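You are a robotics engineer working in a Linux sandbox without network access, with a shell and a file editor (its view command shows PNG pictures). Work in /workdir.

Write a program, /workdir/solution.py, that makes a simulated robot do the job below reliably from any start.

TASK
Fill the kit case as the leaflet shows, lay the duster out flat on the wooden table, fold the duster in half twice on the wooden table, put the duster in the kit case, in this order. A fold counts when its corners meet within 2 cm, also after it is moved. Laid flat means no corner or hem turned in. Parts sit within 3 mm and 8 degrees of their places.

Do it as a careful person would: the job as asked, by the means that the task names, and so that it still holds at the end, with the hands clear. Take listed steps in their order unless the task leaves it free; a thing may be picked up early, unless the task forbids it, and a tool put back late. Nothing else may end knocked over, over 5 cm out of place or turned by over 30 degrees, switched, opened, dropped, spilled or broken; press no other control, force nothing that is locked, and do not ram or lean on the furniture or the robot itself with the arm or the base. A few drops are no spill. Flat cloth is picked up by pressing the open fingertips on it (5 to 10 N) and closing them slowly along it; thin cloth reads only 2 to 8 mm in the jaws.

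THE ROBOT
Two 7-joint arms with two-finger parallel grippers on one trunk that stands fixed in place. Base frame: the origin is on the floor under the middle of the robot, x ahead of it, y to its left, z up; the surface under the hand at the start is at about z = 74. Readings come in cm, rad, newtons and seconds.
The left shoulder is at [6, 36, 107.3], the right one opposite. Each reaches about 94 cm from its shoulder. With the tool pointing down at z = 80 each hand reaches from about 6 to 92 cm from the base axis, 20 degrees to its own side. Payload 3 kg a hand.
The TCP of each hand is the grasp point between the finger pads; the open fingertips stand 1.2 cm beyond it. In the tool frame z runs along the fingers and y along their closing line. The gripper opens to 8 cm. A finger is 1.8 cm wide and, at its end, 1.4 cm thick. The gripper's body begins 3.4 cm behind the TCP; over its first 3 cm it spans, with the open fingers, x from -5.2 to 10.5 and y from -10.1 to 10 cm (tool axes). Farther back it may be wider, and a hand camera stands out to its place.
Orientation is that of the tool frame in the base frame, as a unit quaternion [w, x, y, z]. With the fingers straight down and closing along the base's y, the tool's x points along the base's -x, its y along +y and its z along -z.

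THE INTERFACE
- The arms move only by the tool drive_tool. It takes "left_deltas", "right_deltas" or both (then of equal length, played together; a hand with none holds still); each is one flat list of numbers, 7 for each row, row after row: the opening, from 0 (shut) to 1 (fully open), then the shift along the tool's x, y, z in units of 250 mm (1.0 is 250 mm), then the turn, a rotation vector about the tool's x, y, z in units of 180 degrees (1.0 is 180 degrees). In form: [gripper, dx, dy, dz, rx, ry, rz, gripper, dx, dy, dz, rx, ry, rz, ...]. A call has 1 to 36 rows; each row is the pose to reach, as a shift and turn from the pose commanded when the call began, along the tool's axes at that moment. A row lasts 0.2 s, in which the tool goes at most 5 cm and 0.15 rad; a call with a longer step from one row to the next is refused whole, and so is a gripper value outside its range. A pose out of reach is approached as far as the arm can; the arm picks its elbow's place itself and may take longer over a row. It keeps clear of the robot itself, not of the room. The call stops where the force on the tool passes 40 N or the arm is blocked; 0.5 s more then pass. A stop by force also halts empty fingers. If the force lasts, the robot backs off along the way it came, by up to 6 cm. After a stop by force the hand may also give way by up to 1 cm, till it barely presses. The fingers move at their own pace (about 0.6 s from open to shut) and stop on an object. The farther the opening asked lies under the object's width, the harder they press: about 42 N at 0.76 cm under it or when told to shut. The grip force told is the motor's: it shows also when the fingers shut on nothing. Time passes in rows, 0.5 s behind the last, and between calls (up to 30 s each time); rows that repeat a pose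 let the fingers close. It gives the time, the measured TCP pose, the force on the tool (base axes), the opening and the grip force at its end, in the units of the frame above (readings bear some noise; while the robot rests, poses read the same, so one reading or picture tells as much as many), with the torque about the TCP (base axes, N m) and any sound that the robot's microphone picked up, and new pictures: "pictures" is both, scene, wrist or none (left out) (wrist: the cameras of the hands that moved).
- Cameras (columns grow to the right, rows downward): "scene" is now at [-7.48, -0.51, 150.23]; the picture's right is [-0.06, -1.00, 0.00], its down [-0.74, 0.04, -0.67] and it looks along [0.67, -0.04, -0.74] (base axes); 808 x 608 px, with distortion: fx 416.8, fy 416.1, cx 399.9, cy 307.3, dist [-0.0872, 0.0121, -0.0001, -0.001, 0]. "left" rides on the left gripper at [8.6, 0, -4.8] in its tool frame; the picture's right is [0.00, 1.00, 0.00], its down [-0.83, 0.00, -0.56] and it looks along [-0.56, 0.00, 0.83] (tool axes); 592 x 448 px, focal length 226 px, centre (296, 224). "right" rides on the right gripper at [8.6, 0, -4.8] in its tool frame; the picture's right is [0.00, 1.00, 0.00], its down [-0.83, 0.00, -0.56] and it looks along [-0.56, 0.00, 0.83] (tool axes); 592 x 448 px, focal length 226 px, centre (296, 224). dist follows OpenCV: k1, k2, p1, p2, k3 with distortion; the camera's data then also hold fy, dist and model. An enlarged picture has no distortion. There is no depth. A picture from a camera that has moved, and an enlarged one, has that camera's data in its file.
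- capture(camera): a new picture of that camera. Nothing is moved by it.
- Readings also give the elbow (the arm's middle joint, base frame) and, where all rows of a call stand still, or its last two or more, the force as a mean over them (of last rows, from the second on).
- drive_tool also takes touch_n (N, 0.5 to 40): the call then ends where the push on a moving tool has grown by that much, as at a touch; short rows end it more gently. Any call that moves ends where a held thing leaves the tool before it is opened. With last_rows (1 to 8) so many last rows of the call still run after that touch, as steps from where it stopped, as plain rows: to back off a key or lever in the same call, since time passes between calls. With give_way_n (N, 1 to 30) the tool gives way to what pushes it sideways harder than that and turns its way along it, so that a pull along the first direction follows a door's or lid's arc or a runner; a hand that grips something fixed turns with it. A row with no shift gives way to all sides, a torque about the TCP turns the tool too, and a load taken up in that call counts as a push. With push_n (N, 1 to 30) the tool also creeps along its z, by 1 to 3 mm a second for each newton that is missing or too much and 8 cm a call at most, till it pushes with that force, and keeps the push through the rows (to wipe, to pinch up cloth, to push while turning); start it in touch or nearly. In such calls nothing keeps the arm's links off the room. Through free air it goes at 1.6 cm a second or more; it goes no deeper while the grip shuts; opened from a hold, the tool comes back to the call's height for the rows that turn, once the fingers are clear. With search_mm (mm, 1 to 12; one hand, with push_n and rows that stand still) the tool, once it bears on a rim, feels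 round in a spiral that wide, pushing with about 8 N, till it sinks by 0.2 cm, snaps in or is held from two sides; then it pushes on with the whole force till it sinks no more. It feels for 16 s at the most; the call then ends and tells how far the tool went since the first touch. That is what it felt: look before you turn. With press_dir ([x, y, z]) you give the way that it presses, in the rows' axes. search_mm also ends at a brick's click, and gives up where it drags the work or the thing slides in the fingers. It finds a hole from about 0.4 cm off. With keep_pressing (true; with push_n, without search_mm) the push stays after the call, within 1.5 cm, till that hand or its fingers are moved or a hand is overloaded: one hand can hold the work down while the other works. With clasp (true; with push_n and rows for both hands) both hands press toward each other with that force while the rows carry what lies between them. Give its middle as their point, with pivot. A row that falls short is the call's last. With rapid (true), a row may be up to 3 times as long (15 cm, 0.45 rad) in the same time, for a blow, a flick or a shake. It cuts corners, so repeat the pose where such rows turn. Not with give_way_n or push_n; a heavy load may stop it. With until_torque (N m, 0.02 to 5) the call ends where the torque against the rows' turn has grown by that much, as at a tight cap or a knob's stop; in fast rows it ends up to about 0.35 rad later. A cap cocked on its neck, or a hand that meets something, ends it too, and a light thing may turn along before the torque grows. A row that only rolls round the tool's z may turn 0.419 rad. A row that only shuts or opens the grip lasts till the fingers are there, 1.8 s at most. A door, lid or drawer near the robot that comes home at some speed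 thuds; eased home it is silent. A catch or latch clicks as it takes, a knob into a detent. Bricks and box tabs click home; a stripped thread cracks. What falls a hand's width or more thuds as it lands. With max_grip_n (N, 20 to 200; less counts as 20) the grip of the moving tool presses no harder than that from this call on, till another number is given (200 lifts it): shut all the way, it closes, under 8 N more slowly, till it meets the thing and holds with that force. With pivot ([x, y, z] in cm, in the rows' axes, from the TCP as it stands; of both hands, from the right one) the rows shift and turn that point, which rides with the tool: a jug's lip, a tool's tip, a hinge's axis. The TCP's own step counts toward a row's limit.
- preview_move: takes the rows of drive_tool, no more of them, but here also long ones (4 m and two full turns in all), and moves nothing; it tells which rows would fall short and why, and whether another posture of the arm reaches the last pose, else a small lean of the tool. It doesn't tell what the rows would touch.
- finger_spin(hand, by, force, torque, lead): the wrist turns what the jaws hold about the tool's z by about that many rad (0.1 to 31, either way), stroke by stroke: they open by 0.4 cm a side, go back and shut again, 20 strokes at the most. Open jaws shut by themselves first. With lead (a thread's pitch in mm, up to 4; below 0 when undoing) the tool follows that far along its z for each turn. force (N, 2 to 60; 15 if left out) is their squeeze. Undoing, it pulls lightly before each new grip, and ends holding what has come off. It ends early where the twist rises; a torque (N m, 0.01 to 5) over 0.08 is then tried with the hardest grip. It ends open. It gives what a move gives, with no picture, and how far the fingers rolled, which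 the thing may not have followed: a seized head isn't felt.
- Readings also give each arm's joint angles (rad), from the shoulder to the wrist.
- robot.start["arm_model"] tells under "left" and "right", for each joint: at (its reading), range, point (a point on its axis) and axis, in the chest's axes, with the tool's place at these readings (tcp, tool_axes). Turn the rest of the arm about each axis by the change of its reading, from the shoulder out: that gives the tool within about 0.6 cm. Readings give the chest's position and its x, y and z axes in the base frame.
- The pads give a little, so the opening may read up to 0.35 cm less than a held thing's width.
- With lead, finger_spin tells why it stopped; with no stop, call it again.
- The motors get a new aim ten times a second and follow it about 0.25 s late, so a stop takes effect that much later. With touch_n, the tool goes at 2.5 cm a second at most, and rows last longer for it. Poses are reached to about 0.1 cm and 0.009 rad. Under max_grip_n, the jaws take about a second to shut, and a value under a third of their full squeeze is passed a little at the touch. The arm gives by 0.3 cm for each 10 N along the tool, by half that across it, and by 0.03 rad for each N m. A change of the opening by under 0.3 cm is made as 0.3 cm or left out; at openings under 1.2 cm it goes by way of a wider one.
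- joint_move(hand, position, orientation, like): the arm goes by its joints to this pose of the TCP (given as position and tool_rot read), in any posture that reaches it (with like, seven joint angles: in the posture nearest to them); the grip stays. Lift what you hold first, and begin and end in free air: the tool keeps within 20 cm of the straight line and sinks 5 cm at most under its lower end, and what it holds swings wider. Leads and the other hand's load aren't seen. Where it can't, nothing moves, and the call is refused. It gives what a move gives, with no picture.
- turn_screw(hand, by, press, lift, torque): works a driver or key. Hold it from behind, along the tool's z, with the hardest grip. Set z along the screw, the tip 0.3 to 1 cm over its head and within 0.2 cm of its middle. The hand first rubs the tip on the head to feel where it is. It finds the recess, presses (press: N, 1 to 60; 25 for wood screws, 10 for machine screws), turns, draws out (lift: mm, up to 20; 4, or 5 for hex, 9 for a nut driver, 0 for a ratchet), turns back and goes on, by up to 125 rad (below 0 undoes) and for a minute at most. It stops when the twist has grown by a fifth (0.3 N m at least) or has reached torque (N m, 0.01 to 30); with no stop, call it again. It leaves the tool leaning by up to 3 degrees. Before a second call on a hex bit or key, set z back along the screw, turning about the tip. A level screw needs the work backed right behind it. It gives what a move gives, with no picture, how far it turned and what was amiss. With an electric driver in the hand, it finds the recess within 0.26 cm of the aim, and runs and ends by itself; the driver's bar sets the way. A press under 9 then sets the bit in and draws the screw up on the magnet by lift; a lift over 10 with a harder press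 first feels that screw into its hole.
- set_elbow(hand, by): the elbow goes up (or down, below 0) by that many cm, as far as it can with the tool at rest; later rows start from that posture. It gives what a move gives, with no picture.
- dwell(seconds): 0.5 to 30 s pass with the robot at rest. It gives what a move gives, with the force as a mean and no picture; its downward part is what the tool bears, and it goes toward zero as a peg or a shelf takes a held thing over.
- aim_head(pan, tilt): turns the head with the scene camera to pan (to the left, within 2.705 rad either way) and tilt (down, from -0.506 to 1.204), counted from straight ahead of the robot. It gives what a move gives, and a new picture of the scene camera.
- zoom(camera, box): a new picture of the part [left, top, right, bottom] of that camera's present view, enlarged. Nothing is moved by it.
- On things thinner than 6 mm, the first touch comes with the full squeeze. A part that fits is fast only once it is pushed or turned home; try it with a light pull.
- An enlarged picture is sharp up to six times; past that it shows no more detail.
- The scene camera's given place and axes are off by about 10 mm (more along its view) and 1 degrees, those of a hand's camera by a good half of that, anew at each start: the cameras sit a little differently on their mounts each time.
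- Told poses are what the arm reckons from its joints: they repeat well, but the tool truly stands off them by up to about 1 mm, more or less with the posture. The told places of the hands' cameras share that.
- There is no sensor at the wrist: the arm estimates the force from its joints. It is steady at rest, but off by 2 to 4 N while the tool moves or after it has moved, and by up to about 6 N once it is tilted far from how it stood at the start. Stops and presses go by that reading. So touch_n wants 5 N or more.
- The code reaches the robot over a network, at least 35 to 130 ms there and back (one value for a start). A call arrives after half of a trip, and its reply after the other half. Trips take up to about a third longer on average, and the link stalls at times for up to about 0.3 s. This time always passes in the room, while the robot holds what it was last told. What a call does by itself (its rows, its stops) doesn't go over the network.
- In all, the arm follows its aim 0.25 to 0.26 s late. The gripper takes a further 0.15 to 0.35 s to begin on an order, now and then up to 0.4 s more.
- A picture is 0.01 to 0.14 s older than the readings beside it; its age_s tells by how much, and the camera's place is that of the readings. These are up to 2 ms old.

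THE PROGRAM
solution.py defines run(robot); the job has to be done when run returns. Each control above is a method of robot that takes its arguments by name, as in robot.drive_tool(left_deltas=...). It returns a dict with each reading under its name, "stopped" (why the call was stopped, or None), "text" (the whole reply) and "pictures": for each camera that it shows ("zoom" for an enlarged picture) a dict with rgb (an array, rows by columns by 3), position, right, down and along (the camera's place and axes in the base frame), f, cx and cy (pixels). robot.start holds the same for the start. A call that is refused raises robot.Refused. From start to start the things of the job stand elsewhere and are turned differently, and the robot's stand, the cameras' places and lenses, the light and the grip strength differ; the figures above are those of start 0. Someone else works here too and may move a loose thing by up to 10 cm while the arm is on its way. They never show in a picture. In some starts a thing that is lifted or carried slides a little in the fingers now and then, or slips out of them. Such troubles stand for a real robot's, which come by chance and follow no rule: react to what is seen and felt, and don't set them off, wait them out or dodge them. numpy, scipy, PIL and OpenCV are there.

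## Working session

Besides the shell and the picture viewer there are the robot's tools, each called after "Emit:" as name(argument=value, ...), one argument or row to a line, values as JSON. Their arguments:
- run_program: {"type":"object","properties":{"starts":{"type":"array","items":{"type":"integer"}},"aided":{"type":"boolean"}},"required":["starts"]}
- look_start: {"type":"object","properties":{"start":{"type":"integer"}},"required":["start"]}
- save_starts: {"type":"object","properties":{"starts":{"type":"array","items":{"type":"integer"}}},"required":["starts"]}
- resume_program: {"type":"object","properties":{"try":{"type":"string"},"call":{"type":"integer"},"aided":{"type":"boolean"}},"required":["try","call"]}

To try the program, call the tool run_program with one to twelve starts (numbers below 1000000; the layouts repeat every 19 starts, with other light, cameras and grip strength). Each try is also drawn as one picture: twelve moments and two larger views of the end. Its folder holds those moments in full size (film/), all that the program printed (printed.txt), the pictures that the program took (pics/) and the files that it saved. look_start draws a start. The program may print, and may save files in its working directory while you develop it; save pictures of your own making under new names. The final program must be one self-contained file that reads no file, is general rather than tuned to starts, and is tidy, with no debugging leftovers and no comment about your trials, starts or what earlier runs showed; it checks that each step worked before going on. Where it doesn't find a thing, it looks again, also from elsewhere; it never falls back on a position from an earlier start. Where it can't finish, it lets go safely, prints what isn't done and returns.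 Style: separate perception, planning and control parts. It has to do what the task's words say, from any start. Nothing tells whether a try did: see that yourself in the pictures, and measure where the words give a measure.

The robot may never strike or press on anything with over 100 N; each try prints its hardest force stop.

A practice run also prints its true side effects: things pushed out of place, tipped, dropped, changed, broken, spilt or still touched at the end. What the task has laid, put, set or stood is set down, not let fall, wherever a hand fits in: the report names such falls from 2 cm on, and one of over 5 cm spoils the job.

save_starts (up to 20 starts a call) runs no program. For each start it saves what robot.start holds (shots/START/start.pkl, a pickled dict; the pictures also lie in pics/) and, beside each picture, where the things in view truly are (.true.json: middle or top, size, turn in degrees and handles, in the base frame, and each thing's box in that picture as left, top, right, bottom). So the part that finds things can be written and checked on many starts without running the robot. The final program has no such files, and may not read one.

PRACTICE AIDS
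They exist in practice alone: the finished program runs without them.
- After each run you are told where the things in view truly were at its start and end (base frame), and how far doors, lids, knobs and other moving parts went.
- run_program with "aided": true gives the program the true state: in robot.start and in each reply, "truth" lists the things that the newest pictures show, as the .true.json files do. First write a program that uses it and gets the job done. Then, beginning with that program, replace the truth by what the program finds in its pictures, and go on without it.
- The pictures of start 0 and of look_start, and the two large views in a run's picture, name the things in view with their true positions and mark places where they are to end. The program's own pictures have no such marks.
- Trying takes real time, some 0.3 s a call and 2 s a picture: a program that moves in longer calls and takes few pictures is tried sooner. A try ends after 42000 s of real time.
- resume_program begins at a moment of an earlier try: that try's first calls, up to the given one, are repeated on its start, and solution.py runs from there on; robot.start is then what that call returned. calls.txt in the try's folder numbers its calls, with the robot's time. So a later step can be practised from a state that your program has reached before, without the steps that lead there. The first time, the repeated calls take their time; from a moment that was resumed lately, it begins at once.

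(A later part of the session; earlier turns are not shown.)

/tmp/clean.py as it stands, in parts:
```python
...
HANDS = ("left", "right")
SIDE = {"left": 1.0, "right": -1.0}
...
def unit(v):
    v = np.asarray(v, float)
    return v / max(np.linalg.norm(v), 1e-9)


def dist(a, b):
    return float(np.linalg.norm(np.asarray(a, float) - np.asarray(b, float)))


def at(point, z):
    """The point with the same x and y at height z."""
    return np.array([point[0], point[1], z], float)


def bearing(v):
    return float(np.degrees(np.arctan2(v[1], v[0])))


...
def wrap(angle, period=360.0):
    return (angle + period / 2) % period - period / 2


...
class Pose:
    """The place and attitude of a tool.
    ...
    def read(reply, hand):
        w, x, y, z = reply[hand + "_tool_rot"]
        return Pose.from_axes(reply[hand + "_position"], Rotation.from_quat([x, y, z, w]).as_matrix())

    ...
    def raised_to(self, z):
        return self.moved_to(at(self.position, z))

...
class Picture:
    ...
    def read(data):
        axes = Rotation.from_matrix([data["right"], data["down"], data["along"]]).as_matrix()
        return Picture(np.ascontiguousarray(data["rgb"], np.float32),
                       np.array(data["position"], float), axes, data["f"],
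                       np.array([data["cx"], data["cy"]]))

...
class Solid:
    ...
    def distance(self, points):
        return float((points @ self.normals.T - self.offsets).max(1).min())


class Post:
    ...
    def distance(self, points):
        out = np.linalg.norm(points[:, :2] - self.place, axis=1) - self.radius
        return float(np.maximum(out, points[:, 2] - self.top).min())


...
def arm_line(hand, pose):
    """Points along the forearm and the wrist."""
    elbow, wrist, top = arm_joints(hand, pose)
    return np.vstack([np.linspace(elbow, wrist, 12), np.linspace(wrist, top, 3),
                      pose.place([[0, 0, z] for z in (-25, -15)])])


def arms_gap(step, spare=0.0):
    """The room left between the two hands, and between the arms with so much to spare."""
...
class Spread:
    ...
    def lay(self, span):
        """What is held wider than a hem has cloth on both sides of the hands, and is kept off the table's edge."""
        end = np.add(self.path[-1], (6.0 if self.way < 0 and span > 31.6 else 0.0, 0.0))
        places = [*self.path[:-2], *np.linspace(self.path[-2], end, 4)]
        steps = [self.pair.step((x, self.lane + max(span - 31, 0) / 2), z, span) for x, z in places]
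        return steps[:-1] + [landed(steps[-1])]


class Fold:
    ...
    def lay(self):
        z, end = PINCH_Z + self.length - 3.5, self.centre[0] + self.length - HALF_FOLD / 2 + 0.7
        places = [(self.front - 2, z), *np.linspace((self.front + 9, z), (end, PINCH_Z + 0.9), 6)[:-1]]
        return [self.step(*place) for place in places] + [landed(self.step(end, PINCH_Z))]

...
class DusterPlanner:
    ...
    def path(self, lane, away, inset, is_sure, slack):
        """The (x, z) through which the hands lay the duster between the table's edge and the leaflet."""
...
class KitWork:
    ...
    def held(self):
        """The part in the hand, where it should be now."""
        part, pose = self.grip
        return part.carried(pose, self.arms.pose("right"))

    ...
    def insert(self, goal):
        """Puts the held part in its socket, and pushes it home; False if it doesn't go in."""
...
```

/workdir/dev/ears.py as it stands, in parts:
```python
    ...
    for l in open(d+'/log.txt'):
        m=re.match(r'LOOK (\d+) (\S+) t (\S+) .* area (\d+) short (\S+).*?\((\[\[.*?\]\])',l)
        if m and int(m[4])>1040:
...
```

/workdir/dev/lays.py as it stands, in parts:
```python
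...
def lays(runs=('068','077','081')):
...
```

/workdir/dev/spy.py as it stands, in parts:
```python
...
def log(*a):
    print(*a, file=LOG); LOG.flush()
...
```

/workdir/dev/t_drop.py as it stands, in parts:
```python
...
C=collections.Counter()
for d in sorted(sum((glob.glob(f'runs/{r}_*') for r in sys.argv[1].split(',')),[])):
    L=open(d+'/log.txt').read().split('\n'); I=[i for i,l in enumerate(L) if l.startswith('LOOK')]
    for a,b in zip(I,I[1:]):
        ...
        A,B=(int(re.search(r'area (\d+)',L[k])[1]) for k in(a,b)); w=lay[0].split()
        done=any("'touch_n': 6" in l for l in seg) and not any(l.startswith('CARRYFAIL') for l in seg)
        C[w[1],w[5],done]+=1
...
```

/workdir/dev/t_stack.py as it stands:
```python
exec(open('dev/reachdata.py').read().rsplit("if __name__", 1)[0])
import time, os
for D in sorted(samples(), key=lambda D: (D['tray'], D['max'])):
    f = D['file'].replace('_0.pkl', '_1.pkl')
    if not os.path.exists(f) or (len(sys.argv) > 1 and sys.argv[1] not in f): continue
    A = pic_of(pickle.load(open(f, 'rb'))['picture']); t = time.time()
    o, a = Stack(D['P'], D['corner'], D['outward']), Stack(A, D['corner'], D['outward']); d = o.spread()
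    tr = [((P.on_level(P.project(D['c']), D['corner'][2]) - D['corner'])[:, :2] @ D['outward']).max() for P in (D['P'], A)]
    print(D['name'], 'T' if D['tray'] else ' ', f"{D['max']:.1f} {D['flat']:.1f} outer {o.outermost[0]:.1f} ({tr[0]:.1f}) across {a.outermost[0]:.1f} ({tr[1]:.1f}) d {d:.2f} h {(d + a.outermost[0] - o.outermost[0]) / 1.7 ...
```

```bash
cd /workdir; sed -n 1,128p src/g_room.py; cat > dev/t_swing.py <<'EOF'
import sys; sys.path.insert(0,'/tmp')
from clean import *
import glob,re,collections
rows=[]
for d in sorted(sum((glob.glob(f'runs/{r}_*') for r in sys.argv[1].split(',')),[])):
    L=open(d+'/log.txt').read().split('\n'); I=[i for i,l in enumerate(L) if l.startswith('LOOK')]
    for a,b in zip(I,I[1:]):
        seg=L[a:b]; lay=[l for l in seg if l.startswith('LAY')]
        if not lay or lay[0].split()[5]!='2': continue
        P=[i for i,l in enumerate(seg) if 'PINCH' in l[:8]]
        k=[i for i in P if not re.search(r": 0\.0\d?\}",seg[i]) and seg[i].startswith('PINCH')]
        if not k: continue
        far=re.search(r"\{'(\w+)'",seg[k[0]])[1]; near=HANDS[1-HANDS.index(far)]; later=[i for i in P if i>k[0]]
        if not later: continue
        pose=lambda l,h: (lambda m: Pose(np.array(m[1].split(),float),*np.array(m[2].split(),float)))(re.search(rf' {h[0]} \[([^\]]*)\] a=\[([^\]]*)\]',l))
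        start=pose(seg[k[0]-1],far); held=pose(next(l for l in seg[k[0]:] if re.match(r'\s+#\d+ t=\S+ r\d',l)),far)
        ang=eval(re.search(r'(\[-?\d+, -?\d+, -?\d+\])',seg[later[0]])[1]); swing=wrap(held.yaw-start.yaw)
        c=np.array(eval(re.search(r'\((\[\[.*?\]\])',seg[0])[1])); o=[x for x in c if 20<dist(x[:2],start.position[:2])<38 and abs(wrap(bearing((start.position-x)*SIDE[far])-90-int(lay[0].split()[3])))<14]
        res='NO' if seg[later[0]].startswith('NOP') else 'ok' if any("'touch_n': 6" in l for l in seg) else 'miss'
        if res=='NO':
            if not o: continue
            np_=Pose(at(o[0][:2]+unit(c[:,:2].mean(0)-o[0][:2])*2.2,75.4),*ang)
        else: np_=pose(seg[later[0]-1],near)
        st={far:held,near:np_}; lines=[arm_line(h,st[h]) for h in HANDS]
        rows.append((far,res,round(abs(swing)),round(arms_gap(st,2.5),1),round(arms_gap({far:held,near:np_.raised_to(84)},2.5),1),round(spatial.distance.cdist(*lines).min(),1),held.position.round().tolist(),held.angles.round().tolist(),np_.position.round().tolist(),ang))
print(collections.Counter((r[0],r[2]//10*10,r[1]) for r in rows))
for r in sorted(rows,key=lambda r:(r[0],r[5])):
    if r[0]=='left' and r[2]<35: print(*r)
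EOF
python3 dev/t_swing.py 085,086 | cut -c1-600 | head -70
```

```text
# =====================================================================================
# Planning
# =====================================================================================
# A step is a dict that gives a pose for one hand or for both.

SHOULDER = {hand: np.array([6.0, 36.0 * SIDE[hand], 107.3]) for hand in HANDS}
WRIST_MIDDLE = {"left": -50.0, "right": 45.0}    # the middle of each wrist's range of yaw
FULL_OPENING = 8.0
CAMERA = np.array([8.6, 0.0, -4.8])              # in the tool's frame
WALL_GAP, SILL_DEPTH, SILL_HEIGHTS = 0.8, 2.8, (99.4, 103.6)


def cheapest(choices):
    """The things of (cost, thing) pairs, the cheapest first."""
    return [thing for _, thing in sorted(choices, key=lambda choice: choice[0])]


def box_points(low, high, spacing=1.2):
    """Points all over the faces of a box."""
    ticks = [np.linspace(a, b, int(np.ceil((b - a) / spacing)) + 1) for a, b in zip(low, high)]
    points = np.stack(np.meshgrid(*ticks), -1).reshape(-1, 3)
    return points[np.any((points == low) | (points == high), axis=1)]


HAND_BODY = np.vstack([
    box_points((-2.3, -10.2, -5.0), (2.3, 10.2, -3.4)),
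    box_points((-3.2, -10.2, -10.2), (3.2, 10.2, -5.0)),
    box_points((-2.6, -10.2, -15.0), (2.6, 10.2, -10.2), 2.4),
    box_points((-5.2, -2.0, -8.6), (-2.0, 2.0, -4.4)),
    box_points((3.0, -1.7, -7.6), (11.0, 1.7, -3.4)),
    [[5 * np.cos(a), 5 * np.sin(a), z] for a in np.arange(0, 6.2, 0.4) for z in range(-26, -10, 3)]])
FINGER = np.vstack([box_points((-0.9, 0.0, -1.0), (0.9, 1.4, FINGERTIP), 0.5),
                    box_points((-1.05, 0.6, -3.4), (1.05, 2.5, -1.0), 0.6)])


def finger_points(opening):
    finger = FINGER + [0, opening / 2, 0]
    return np.vstack([finger, finger * [1, -1, 1]])


def resting(pose, opening, z):
    """The pose, raised or lowered so that the fingers reach down to z."""
    return pose.shifted(UP * (z - pose.place(finger_points(opening))[:, 2].min()))


def wrist_turn(hand, pose):
    """The pose's yaw, counted from the middle of the wrist's range."""
    return wrap(pose.yaw - bearing(pose.position - SHOULDER[hand]) - WRIST_MIDDLE[hand])


def unwound(hand, pose):
    """The same pose, its yaw told as the wrist reaches it."""
    middle = bearing(pose.position - SHOULDER[hand]) + WRIST_MIDDLE[hand]
    return Pose(pose.position, middle + wrist_turn(hand, pose), *pose.angles[1:])


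def arm_stretch(hand, pose):
    """The distance from the shoulder to the wrist: 20 with the arm folded, 72 with it straight."""
    x, y, z = (pose.place([0, 0, -20.7]) - SHOULDER[hand]) @ pose.axes
    return float(np.hypot(np.hypot(x, y) - 8.8, z))


def arm_joints(hand, pose):
    """The places of the elbow when it is up, of the wrist, and of the top of the hand."""
    shoulder, top = SHOULDER[hand], pose.place([0, 0, -20.7])
    inward = (shoulder - top) @ pose.axes
    wrist = top + pose.axes[:, :2] @ unit(inward[:2]) * 8.8
    way, length = unit(wrist - shoulder), min(dist(wrist, shoulder), 71.9)
    along = (32.7 ** 2 - 39.3 ** 2 + length ** 2) / (2 * length)
    elbow = shoulder + way * along + unit(UP - way * way[2]) * np.sqrt(max(32.7 ** 2 - along ** 2, 0))
    return elbow, wrist, top


def wrist_bend(hand, pose):
    """The angle between the forearm and the fingers. Under 14 the wrist locks, and the arm moves roughly."""
    elbow, wrist, top = arm_joints(hand, pose)
    outward, fingers = at(unit((top - SHOULDER[hand])[:2]), 0), pose.axes[:, 2]
    steeper = np.subtract(*(bearing([-way[2], way @ outward]) for way in (wrist - elbow, fingers))) - 12.1
    return float(np.hypot(max(steeper, 0), np.degrees(np.arcsin(fingers @ np.cross(UP, outward)))))


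def strain(hand, pose):
    """How awkward a pose is for the arm: 0 when it is easy, a few when it is barely possible."""
    return ((wrist_turn(hand, pose) / 140) ** 4 + max(arm_stretch(hand, pose) - 66, 0) / 3
            + max(19 - wrist_bend(hand, pose), 0) / 6)


def reaches(hand, pose):
    return 23 < arm_stretch(hand, pose) < 70.5 and abs(wrist_turn(hand, pose)) < 152


def pulled_into_reach(hand, pose):
    """The pose, shifted toward the shoulder as far as the arm needs."""
    back = at(unit((SHOULDER[hand] - pose.position)[:2]), 0)
    while arm_stretch(hand, pose) > 69 and dist(pose.position[:2], SHOULDER[hand][:2]) > 40:
        pose = pose.shifted(back)
    return pose


def leaned_into_reach(hand, pose):
    """The pose, leaning toward the shoulder or away from it as little as the arm needs."""
    axis, rated = np.cross(UP, SHOULDER[hand] - pose.position), []
    for lean in sorted(range(-36, 37, 2), key=abs):
        leaned = pose.turned(axis, lean)
        beyond = max(abs(arm_stretch(hand, leaned) - 46.75) - 22.25, 0)
        if not beyond and wrist_bend(hand, leaned) > 15 and lean < 12:
            return leaned
        rated.append((beyond, leaned))
    return cheapest(rated)[0]


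def interpolated(start, steps, length, turn):
    """Steps from `start` on that are at most `length` cm and `turn` degrees apart."""
    fine = []
    for step in steps:
        legs = {hand: (unwound(hand, start[hand]), unwound(hand, step.get(hand, start[hand])))
                for hand in start}
        count = 1 + int(max(max(dist(a.position, b.position) / length,
                                (0.3 * np.abs(a.angles - b.angles).sum()
                                 + 0.7 * dist(a.angles, b.angles)) / turn) for a, b in legs.values()))
        fine += [{hand: a.toward(b, (k + 1) / count) for hand, (a, b) in legs.items()}
                 for k in range(count)]
        start = fine[-1]
    return fine


Counter({('left', 20, 'ok'): 28, ('right', 20, 'ok'): 24, ('left', 40, 'ok'): 16, ('right', 40, 'ok'): 16, ('left', 20, 'NO'): 13, ('left', 60, 'ok'): 12, ('right', 60, 'ok'): 12, ('right', 60, 'miss'): 10, ('left', 20, 'miss'): 7, ('right', 20, 'miss'): 6, ('left', 60, 'miss'): 4, ('left', 40, 'NO'): 4, ('left', 40, 'miss'): 4, ('right', 40, 'miss'): 3, ('right', 50, 'miss'): 3, ('left', 60, 'NO'): 2, ('right', 50, 'ok'): 2, ('left', 50, 'miss'): 1})
left NO 25 -2.1 -3.1 13.4 [56.0, -1.0, 81.0] [-18.0, 0.0, 0.0] [33.0, -6.0, 75.0] [43, 12, 0]
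left miss 24 0.6 0.6 16.1 [56.0, 8.0, 81.0] [-146.0, 0.0, 0.0] [39.0, -1.0, 76.0] [46, 0, 0]
left ok 25 0.7 1.5 16.2 [54.0, 0.0, 81.0] [-21.0, -10.0, 1.0] [31.0, -11.0, 76.0] [44, 12, 0]
left NO 25 0.8 0.6 16.3 [63.0, 5.0, 81.0] [-11.0, 0.0, 0.0] [41.0, -7.0, 75.0] [50, 12, 0]
left NO 25 0.8 1.1 16.3 [57.0, -6.0, 81.0] [-14.0, -12.0, 0.0] [35.0, -17.0, 75.0] [46, 12, 0]
left ok 24 0.9 1.9 16.4 [58.0, -3.0, 81.0] [-4.0, -12.0, 0.0] [36.0, -15.0, 76.0] [81, 12, 0]
left ok 25 1.0 1.5 16.5 [56.0, -3.0, 81.0] [-21.0, -12.0, 0.0] [34.0, -15.0, 76.0] [44, 12, 0]
left NO 25 1.1 1.6 16.6 [58.0, -4.0, 81.0] [-20.0, -12.0, 0.0] [36.0, -16.0, 75.0] [47, 12, 0]
left NO 25 1.2 0.9 16.7 [72.0, 5.0, 81.0] [-17.0, -12.0, 0.0] [48.0, -2.0, 75.0] [38, 0, 0]
left ok 25 1.2 1.0 16.7 [56.0, -2.0, 81.0] [-25.0, 0.0, 0.0] [32.0, -11.0, 76.0] [41, 12, 0]
left ok 25 1.3 1.5 16.8 [56.0, -2.0, 81.0] [-18.0, -12.0, 0.0] [34.0, -15.0, 76.0] [44, 12, 0]
left ok 24 1.3 1.3 16.8 [52.0, 0.0, 81.0] [-18.0, 0.0, 0.0] [28.0, -9.0, 76.0] [26, 12, 0]
left miss 26 0.8 2.0 16.8 [65.0, 2.0, 81.0] [-26.0, -12.0, 0.0] [44.0, -10.0, 76.0] [30, 12, 0]
left ok 24 1.6 1.6 17.1 [75.0, 3.0, 81.0] [161.0, 24.0, 0.0] [51.0, -5.0, 76.0] [38, 0, 0]
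left NO 25 1.9 1.8 17.4 [55.0, 2.0, 81.0] [-9.0, 0.0, 0.0] [32.0, -9.0, 75.0] [45, 12, 0]
left ok 25 0.7 1.6 17.4 [74.0, 3.0, 81.0] [179.0, 24.0, 0.0] [58.0, -13.0, 76.0] [58, 0, 0]
left NO 25 1.6 2.8 17.5 [61.0, -2.0, 81.0] [-29.0, -12.0, 0.0] [38.0, -14.0, 75.0] [48, 12, 0]
left NO 25 1.9 2.5 17.6 [64.0, -3.0, 81.0] [-21.0, -12.0, 0.0] [43.0, -18.0, 75.0] [56, 12, 0]
left NO 25 2.1 2.1 17.6 [53.0, -5.0, 81.0] [-21.0, 0.0, 0.0] [30.0, -14.0, 75.0] [43, 12, 0]
left ok 25 2.2 2.6 17.7 [59.0, 4.0, 81.0] [3.0, 0.0, 0.0] [39.0, -10.0, 76.0] [51, 12, 0]
left NO 25 2.2 2.4 17.7 [55.0, -4.0, 81.0] [-16.0, 0.0, 0.0] [32.0, -14.0, 75.0] [41, 12, 0]
left NO 25 2.3 1.9 17.8 [62.0, -3.0, 81.0] [-9.0, 0.0, 0.0] [41.0, -15.0, 75.0] [76, 12, 0]
left ok 25 2.4 1.8 17.9 [69.0, 3.0, 81.0] [157.0, 18.0, -1.0] [45.0, -6.0, 76.0] [21, 0, 0]
left ok 25 2.4 3.0 17.9 [51.0, -2.0, 81.0] [-9.0, 0.0, 0.0] [29.0, -13.0, 76.0] [31, 12, 0]
left ok 25 2.4 2.8 17.9 [53.0, -2.0, 81.0] [-16.0, 0.0, 0.0] [31.0, -14.0, 76.0] [46, 12, 0]
left ok 25 2.4 2.9 17.9 [51.0, -0.0, 81.0] [-12.0, 0.0, 0.0] [29.0, -12.0, 76.0] [44, 12, 0]
left ok 25 2.5 2.4 18.0 [68.0, 5.0, 82.0] [-16.0, -12.0, 0.0] [44.0, -4.0, 76.0] [39, 0, 0]
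left ok 25 2.5 1.3 18.0 [67.0, 5.0, 81.0] [-20.0, 0.0, 0.0] [43.0, -1.0, 76.0] [30, 0, 0]
left ok 26 2.5 2.7 18.0 [72.0, 6.0, 81.0] [-6.0, -12.0, 0.0] [51.0, -5.0, 76.0] [62, 0, 0]
left ok 25 2.6 3.3 18.1 [59.0, -1.0, 81.0] [-6.0, 0.0, 0.0] [38.0, -15.0, 76.0] [50, 12, 0]
left ok 25 2.6 3.2 18.1 [56.0, -3.0, 81.0] [-6.0, 0.0, 0.0] [35.0, -16.0, 76.0] [49, 12, 0]
left ok 25 2.6 3.1 18.1 [56.0, -1.0, 81.0] [-8.0, 0.0, 0.0] [34.0, -14.0, 76.0] [47, 12, 0]
left NO 25 2.6 2.7 18.1 [67.0, 4.0, 81.0] [-7.0, -12.0, 0.0] [48.0, -7.0, 75.0] [31, 0, 0]
left ok 25 2.7 2.6 18.2 [69.0, 6.0, 81.0] [-26.0, -12.0, 0.0] [46.0, -3.0, 76.0] [35, 0, 0]
left ok 25 2.7 2.9 18.2 [53.0, -2.0, 82.0] [-19.0, 0.0, 0.0] [30.0, -13.0, 76.0] [52, 12, 0]
left miss 25 2.7 2.8 18.2 [69.0, 5.0, 81.0] [12.0, -12.0, 0.0] [50.0, -8.0, 76.0] [58, 0, 0]
left NO 26 2.9 2.8 18.4 [68.0, 5.0, 81.0] [-26.0, -12.0, 0.0] [45.0, -4.0, 75.0] [35, 0, 0]
left ok 25 3.0 3.2 18.5 [73.0, 0.0, 81.0] [-27.0, -12.0, 0.0] [50.0, -8.0, 76.0] [45, 0, 0]
left ok 25 3.1 3.2 18.6 [67.0, 2.0, 81.0] [-139.0, 0.0, 0.0] [50.0, -10.0, 76.0] [39, 0, 0]
left miss 25 3.1 3.2 18.6 [72.0, 6.0, 81.0] [-19.0, -12.0, 0.0] [50.0, -5.0, 76.0] [61, 0, 0]
left ok 26 3.3 3.3 18.8 [69.0, 4.0, 81.0] [-20.0, -12.0, 0.0] [46.0, -6.0, 76.0] [57, 0, 0]
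left miss 24 3.4 3.4 18.9 [70.0, 6.0, 82.0] [-30.0, -12.0, 0.0] [47.0, -4.0, 76.0] [43, 0, 0]
left ok 25 3.5 3.6 19.0 [71.0, 3.0, 81.0] [-136.0, 12.0, 0.0] [51.0, -11.0, 76.0] [83, 0, 0]
left miss 25 3.6 3.6 19.1 [70.0, 4.0, 81.0] [-5.0, -12.0, 0.0] [48.0, -8.0, 76.0] [46, 0, 0]
left miss 24 4.0 3.1 19.5 [67.0, 7.0, 81.0] [-16.0, 0.0, 0.0] [43.0, -2.0, 76.0] [24, 0, 0]
left ok 25 4.0 4.1 19.5 [68.0, 5.0, 81.0] [-23.0, -12.0, 0.0] [46.0, -6.0, 76.0] [55, 0, 0]
left ok 25 4.5 3.8 20.0 [67.0, 5.0, 81.0] [-158.0, 0.0, 1.0] [44.0, -4.0, 76.0] [34, 0, 0]
left ok 25 3.8 5.0 21.0 [72.0, 3.0, 81.0] [-20.0, -12.0, 0.0] [52.0, -11.0, 76.0] [44, 0, 0]
```

```bash
cd /workdir; cat dev/reachdata.py; python3 dev/t_stack.py 086 2>&1 | tail -32; python3 - <<'EOF'
import glob,re,collections
C=collections.Counter()
for d in glob.glob('/workdir/runs/08[56]_*'):
    for l in open(d+'/log.txt'):
        if l.startswith('PINCH') and l.split()[1] in('away','toward','drag'):
            w=eval(re.search(r'\{.*?\}',l)[0]); P=eval(l[l.index('[('):])
            for (h,v),p in zip(w.items(),P): C[l.split()[2],'press' if p[1] else 'sweep',v>0.08]+=1
print(sorted(C.items()))
EOF
```

```text
import sys,glob,pickle,itertools
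exec(''.join(open(f).read() for f in sorted(glob.glob('src/*.py'))))
def pic_of(p): return Picture(np.float32(p['rgb']), p['position'], p['axes'], p['f'], p['centre'])
def samples(k=0):
    for f in sorted(glob.glob(f'runs/*/reach*_{k}.pkl')):
        D = pickle.load(open(f, 'rb')); c = np.array(D['truth']['own_corners'])
        D['name'] = f.split('start')[1][:3] + '/' + f[-8:-6]; D['c'] = c; D['P'] = pic_of(D['picture']); D['file'] = f
        D['max'] = spatial.distance.pdist(c).max(); D['flat'] = spatial.distance.pdist(c[:, :2]).max(); D['tray'] = D['corner'][2] > 74.3
        yield D
def rect(D, cell=0.04, R=(5.5, 1.5, 3.5)):
    o = D['outward']; u, v = np.meshgrid(np.arange(R[1], -R[0], -cell), np.arange(-R[2], R[2], cell), indexing='ij')
    pts = D['corner'] + u[..., None] * at(o, 0) + v[..., None] * at(perp(o), 0)
    seen = D['P'].on_level(D['P'].project(D['c']), D['corner'][2]) - D['corner']
    return D['P'].sample(D['P'].project(pts)), np.c_[(seen[:, :2] @ perp(o) + R[2]) / cell, (R[1] - seen[:, :2] @ o) / cell]
if __name__ == '__main__':
    tiles = []
    for D in sorted(samples(), key=lambda D: (D['tray'], D['max'])):
        rgb, px = rect(D); im = np.uint8(np.clip(rgb[..., ::-1] * 1.25, 0, 255)).copy()
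        for p in px: cv2.circle(im, tuple(map(int, p)), 2, (0, 0, 255), 1)
        cv2.putText(im, f"{D['name']} {D['max']:.1f} {D['flat']:.1f}", (3, 168), 0, .45, (0, 0, 0)); tiles.append(im[:175, :175])
    tiles += [tiles[0] * 0] * (-len(tiles) % 10)
    cv2.imwrite('v/a.png', np.vstack([np.hstack(tiles[k:k + 10]) for k in range(0, len(tiles), 10)]))
279/27   0.9 0.7 outer -1.0 (-0.8) across 1.2 (1.3) d 0.85 h 1.81 0.2s
273/13   0.9 0.8 outer -0.4 (-0.3) across 0.4 (0.6) d 0.89 h 0.98 0.2s
267/09   1.1 1.0 outer -0.4 (-0.2) across 0.8 (0.7) d 1.21 h 1.39 0.2s
272/58   1.1 0.8 outer -0.3 (-0.1) across 0.3 (0.5) d 1.40 h 1.18 0.2s
272/23   1.3 1.3 outer -0.3 (-0.1) across 0.2 (0.4) d 0.72 h 0.71 0.2s
277/14   1.4 0.6 outer 0.1 (0.1) across 0.7 (1.0) d 1.32 h 1.13 0.3s
275/32   1.5 0.7 outer -0.4 (-0.2) across 0.9 (1.0) d 1.24 h 1.50 0.2s
277/31   1.6 1.0 outer -0.0 (0.0) across 0.6 (0.9) d 1.51 h 1.28 0.2s
273/28   1.7 0.9 outer -0.6 (-0.3) across 0.6 (0.7) d 1.48 h 1.54 0.2s
275/15   1.7 1.1 outer -0.3 (-0.2) across 0.6 (0.7) d 1.77 h 1.61 0.2s
271/29   1.8 1.0 outer -0.9 (-0.8) across 1.4 (1.6) d 0.76 h 1.79 0.2s
273/67   1.9 1.4 outer -0.3 (0.1) across 1.0 (1.2) d 2.04 h 1.94 0.2s
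279/57   1.9 0.9 outer -0.9 (-0.6) across 1.8 (1.8) d 0.55 h 1.91 0.2s
272/42   2.2 0.9 outer -0.3 (-0.2) across 0.9 (1.1) d 2.29 h 2.05 0.2s
271/44   2.2 1.7 outer -0.8 (-0.6) across 0.9 (1.0) d 1.24 h 1.75 0.2s
279/29 T 0.8 0.8 outer -0.8 (-1.0) across 1.0 (1.0) d 0.96 h 1.62 0.2s
273/15 T 1.1 1.0 outer 0.1 (0.3) across 0.5 (0.6) d 1.37 h 1.02 0.2s
283/34 T 1.3 1.3 outer -0.3 (-0.3) across 0.2 (0.2) d 1.32 h 1.09 0.2s
279/59 T 1.4 1.0 outer -0.8 (-0.9) across 1.5 (1.5) d 1.32 h 2.15 0.2s
272/25 T 1.5 0.9 outer -0.8 (-0.8) across 1.5 (1.4) d 1.78 h 2.39 0.2s
272/60 T 1.6 1.2 outer -0.0 (-0.0) across 0.6 (0.6) d 2.10 h 1.62 0.2s
267/11 T 1.7 1.5 outer 0.1 (0.2) across 0.9 (1.0) d 2.16 h 1.77 0.2s
277/16 T 1.8 1.5 outer 0.3 (0.4) across 0.5 (0.5) d 2.28 h 1.41 0.3s
275/34 T 1.9 0.8 outer -0.3 (-0.2) across 1.1 (1.1) d 2.00 h 1.95 0.2s
275/17 T 1.9 1.2 outer -0.4 (-0.4) across 0.8 (0.8) d 2.28 h 2.05 0.2s
277/33 T 2.3 1.7 outer -1.5 (-1.3) across 1.5 (1.6) d 2.21 h 3.10 0.2s
273/31 T 2.6 1.3 outer -1.9 (-1.6) across 2.1 (2.0) d 1.37 h 3.14 0.2s
271/31 T 2.8 1.3 outer -2.1 (-1.8) across 1.8 (1.9) d 1.75 h 3.36 0.3s
271/46 T 3.0 1.6 outer -2.1 (-2.0) across 1.4 (1.4) d 2.28 h 3.39 0.2s
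[(('0.0', 'press', False), 22), (('0.0', 'press', True), 513), (('0.0', 'sweep', False), 54), (('0.0', 'sweep', True), 764), (('3.0', 'press', False), 9), (('3.0', 'press', True), 13), (('3.0', 'sweep', False), 47), (('3.0', 'sweep', True), 6)]
```

```bash
cd /workdir; cat > dev/t_toward.py <<'EOF'
import sys; sys.path.insert(0,'dev')
from lays import *
TX=dict(zip(range(19),(70,70,65,75,65,65,75,80,65,75,70,70,65,65,75,60,75,60,75)))
R=[r for r in lays(('077','081','085')) if r['way']=='toward' and r['before']['tag']!='drag']
for r in sorted(R,key=lambda r:r['span']):
    f=TX[int(r['d'].split('start')[1])%19]-35; c=r['after']['c']
    if r['span']>30.3 or c[:,2].min()<73.5: print(r['d'],r['before']['area'],'->',r['after']['area'],'span %.1f gap %.1f'%(r['span'],r['gap']),'off',np.round(r['off'],1),r['k'],'minx %.1f minz %.1f'%(c[:,0].min()-f,c[:,2].min()))
print(len(R))
EOF
python3 dev/t_toward.py; tail -32 runs/085_start249/log.txt | grep -E "LOOK|LAY|PINCH|touch_n': 6" | cut -c1-230
```

```text
081_start214 453 -> 384 span 26.4 gap 22.4 off [2.3 9.7] [0, 2] minx -4.5 minz 68.3
081_start217 799 -> 599 span 30.6 gap 25.6 off [0.7 2.6] [2, 3] minx 4.3 minz 74.3
085_start260 834 -> 892 span 30.6 gap 29.9 off [0.6 2.9] [1, 0] minx 2.7 minz 74.1
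085_start262 787 -> 883 span 30.7 gap 29.3 off [2.3 2.7] [1, 2] minx 2.8 minz 74.1
085_start255 706 -> 716 span 30.7 gap 27.6 off [2.5 7. ] [2, 3] minx 1.7 minz 74.1
081_start217 835 -> 1002 span 30.8 gap 29.2 off [2.  2.6] [0, 3] minx 3.4 minz 74.1
077_start203 496 -> 544 span 30.8 gap 26.4 off [3.2 4.8] [1, 3] minx 5.9 minz 74.1
085_start249 690 -> 945 span 30.9 gap 29.2 off [2.  2.4] [1, 2] minx 1.5 minz 74.7
081_start215 384 -> 428 span 31.1 gap 24.7 off [3. 7.] [1, 3] minx 3.8 minz 74.1
085_start247 670 -> 1007 span 31.4 gap 29.5 off [2.1 2.7] [1, 2] minx 1.9 minz 74.1
077_start197 705 -> 1046 span 31.6 gap 28.8 off [1.9 2.6] [0, 3] minx 3.3 minz 74.1
077_start192 575 -> 795 span 32.1 gap 26.8 off [2.  6.8] [0, 1] minx 0.5 minz 74.1
081_start216 310 -> 655 span 32.2 gap 28.9 off [1.8 9.6] [3, 1] minx 5.1 minz 74.1
077_start193 830 -> 902 span 32.2 gap 29.1 off [1.3 2.7] [0, 3] minx 2.5 minz 74.1
077_start197 390 -> 489 span 32.4 gap 30.4 off [4.1 7.2] [1, 3] minx 3.9 minz 74.1
085_start257 726 -> 924 span 32.5 gap 29.1 off [1.3 1.9] [1, 0] minx 5.6 minz 74.1
077_start202 363 -> 544 span 32.6 gap 25.0 off [3.9 7.3] [1, 3] minx 1.4 minz 74.1
081_start226 447 -> 480 span 32.6 gap 27.3 off [1.5 2.5] [3, 2] minx 4.1 minz 74.1
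085_start256 801 -> 886 span 32.6 gap 31.0 off [2.6 6. ] [2, 3] minx 2.5 minz 74.1
077_start190 493 -> 490 span 33.2 gap 30.2 off [1.3 2.1] [1, 3] minx 3.1 minz 74.1
085_start249 319 -> 337 span 33.3 gap 28.9 off [2.8 7.6] [0, 2] minx 1.0 minz 74.1
077_start203 677 -> 754 span 33.6 gap 30.9 off [2.6 6.7] [1, 2] minx -1.2 minz 73.2
085_start251 391 -> 360 span 33.8 gap 27.9 off [ 2.3 10. ] [2, 1] minx 4.8 minz 74.1
077_start195 518 -> 746 span 34.2 gap 27.0 off [2.2 6.4] [0, 2] minx 0.9 minz 74.1
085_start257 302 -> 476 span 34.6 gap 29.4 off [1.4 3.4] [0, 3] minx 5.2 minz 74.1
081_start214 390 -> 659 span 34.9 gap 26.7 off [4.  4.2] [3, 2] minx 2.7 minz 74.2
085_start262 414 -> 658 span 35.4 gap 29.7 off [1.5 4.3] [1, 3] minx 6.1 minz 74.2
085_start252 331 -> 624 span 35.5 gap 19.5 off [ 2.1 12.4] [1, 3] minx 4.5 minz 74.1
085_start249 371 -> 370 span 36.0 gap 28.6 off [2.9 7.1] [3, 1] minx -3.8 minz 68.5
085_start257 309 -> 627 span 38.1 gap 30.1 off [0.7 4.8] [2, 0] minx 0.9 minz 74.1
077_start207 454 -> 546 span 38.5 gap 29.3 off [2.5 2.9] [1, 3] minx 1.3 minz 74.1
085_start264 431 -> 480 span 41.2 gap 27.9 off [2.4 2.4] [1, 2] minx 3.5 minz 74.3
081_start224 459 -> 513 span 44.0 gap 29.5 off [2.8 3.6] [2, 0] minx 1.9 minz 74.1
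74
LOOK 39 toward t 1656.3 call 939 area 313 short 13.5 ([[34.4, 4.9, 74.2], [40.2, 0.7, 74.1], [41.5, -16.8, 74.1], [50.6, -7.0, 75.1]], 0.3, 80.2)
LAY toward turn 5 takes 1 slack 0 peel False {'left': [-205.0, -0.0, 0.0], 'right': [25.0, 0.0, 0.0]}
PINCH toward 0.0 {'left': 0.52, 'right': 0.3} g [0.52, 0.26] [(7.5, 7.0, [226, -12, 0], 15, 0.325), (7.5, 0.0, [120, 12, 0], 14, 0.276)]
   #949 t=1684.3 r19 {'touch_n': 6} l [ 45.08  18.06 111.55] a=[-139  -12    0] F=[ 0 -3 -1] w=0.52 e=4 | r [ 45.16 -18.06 111.49] a=[115  12   0] F=[0 4 1] w=0.3 e=2 STOP in row 11 (right hand): the force on the tool changed by a
```

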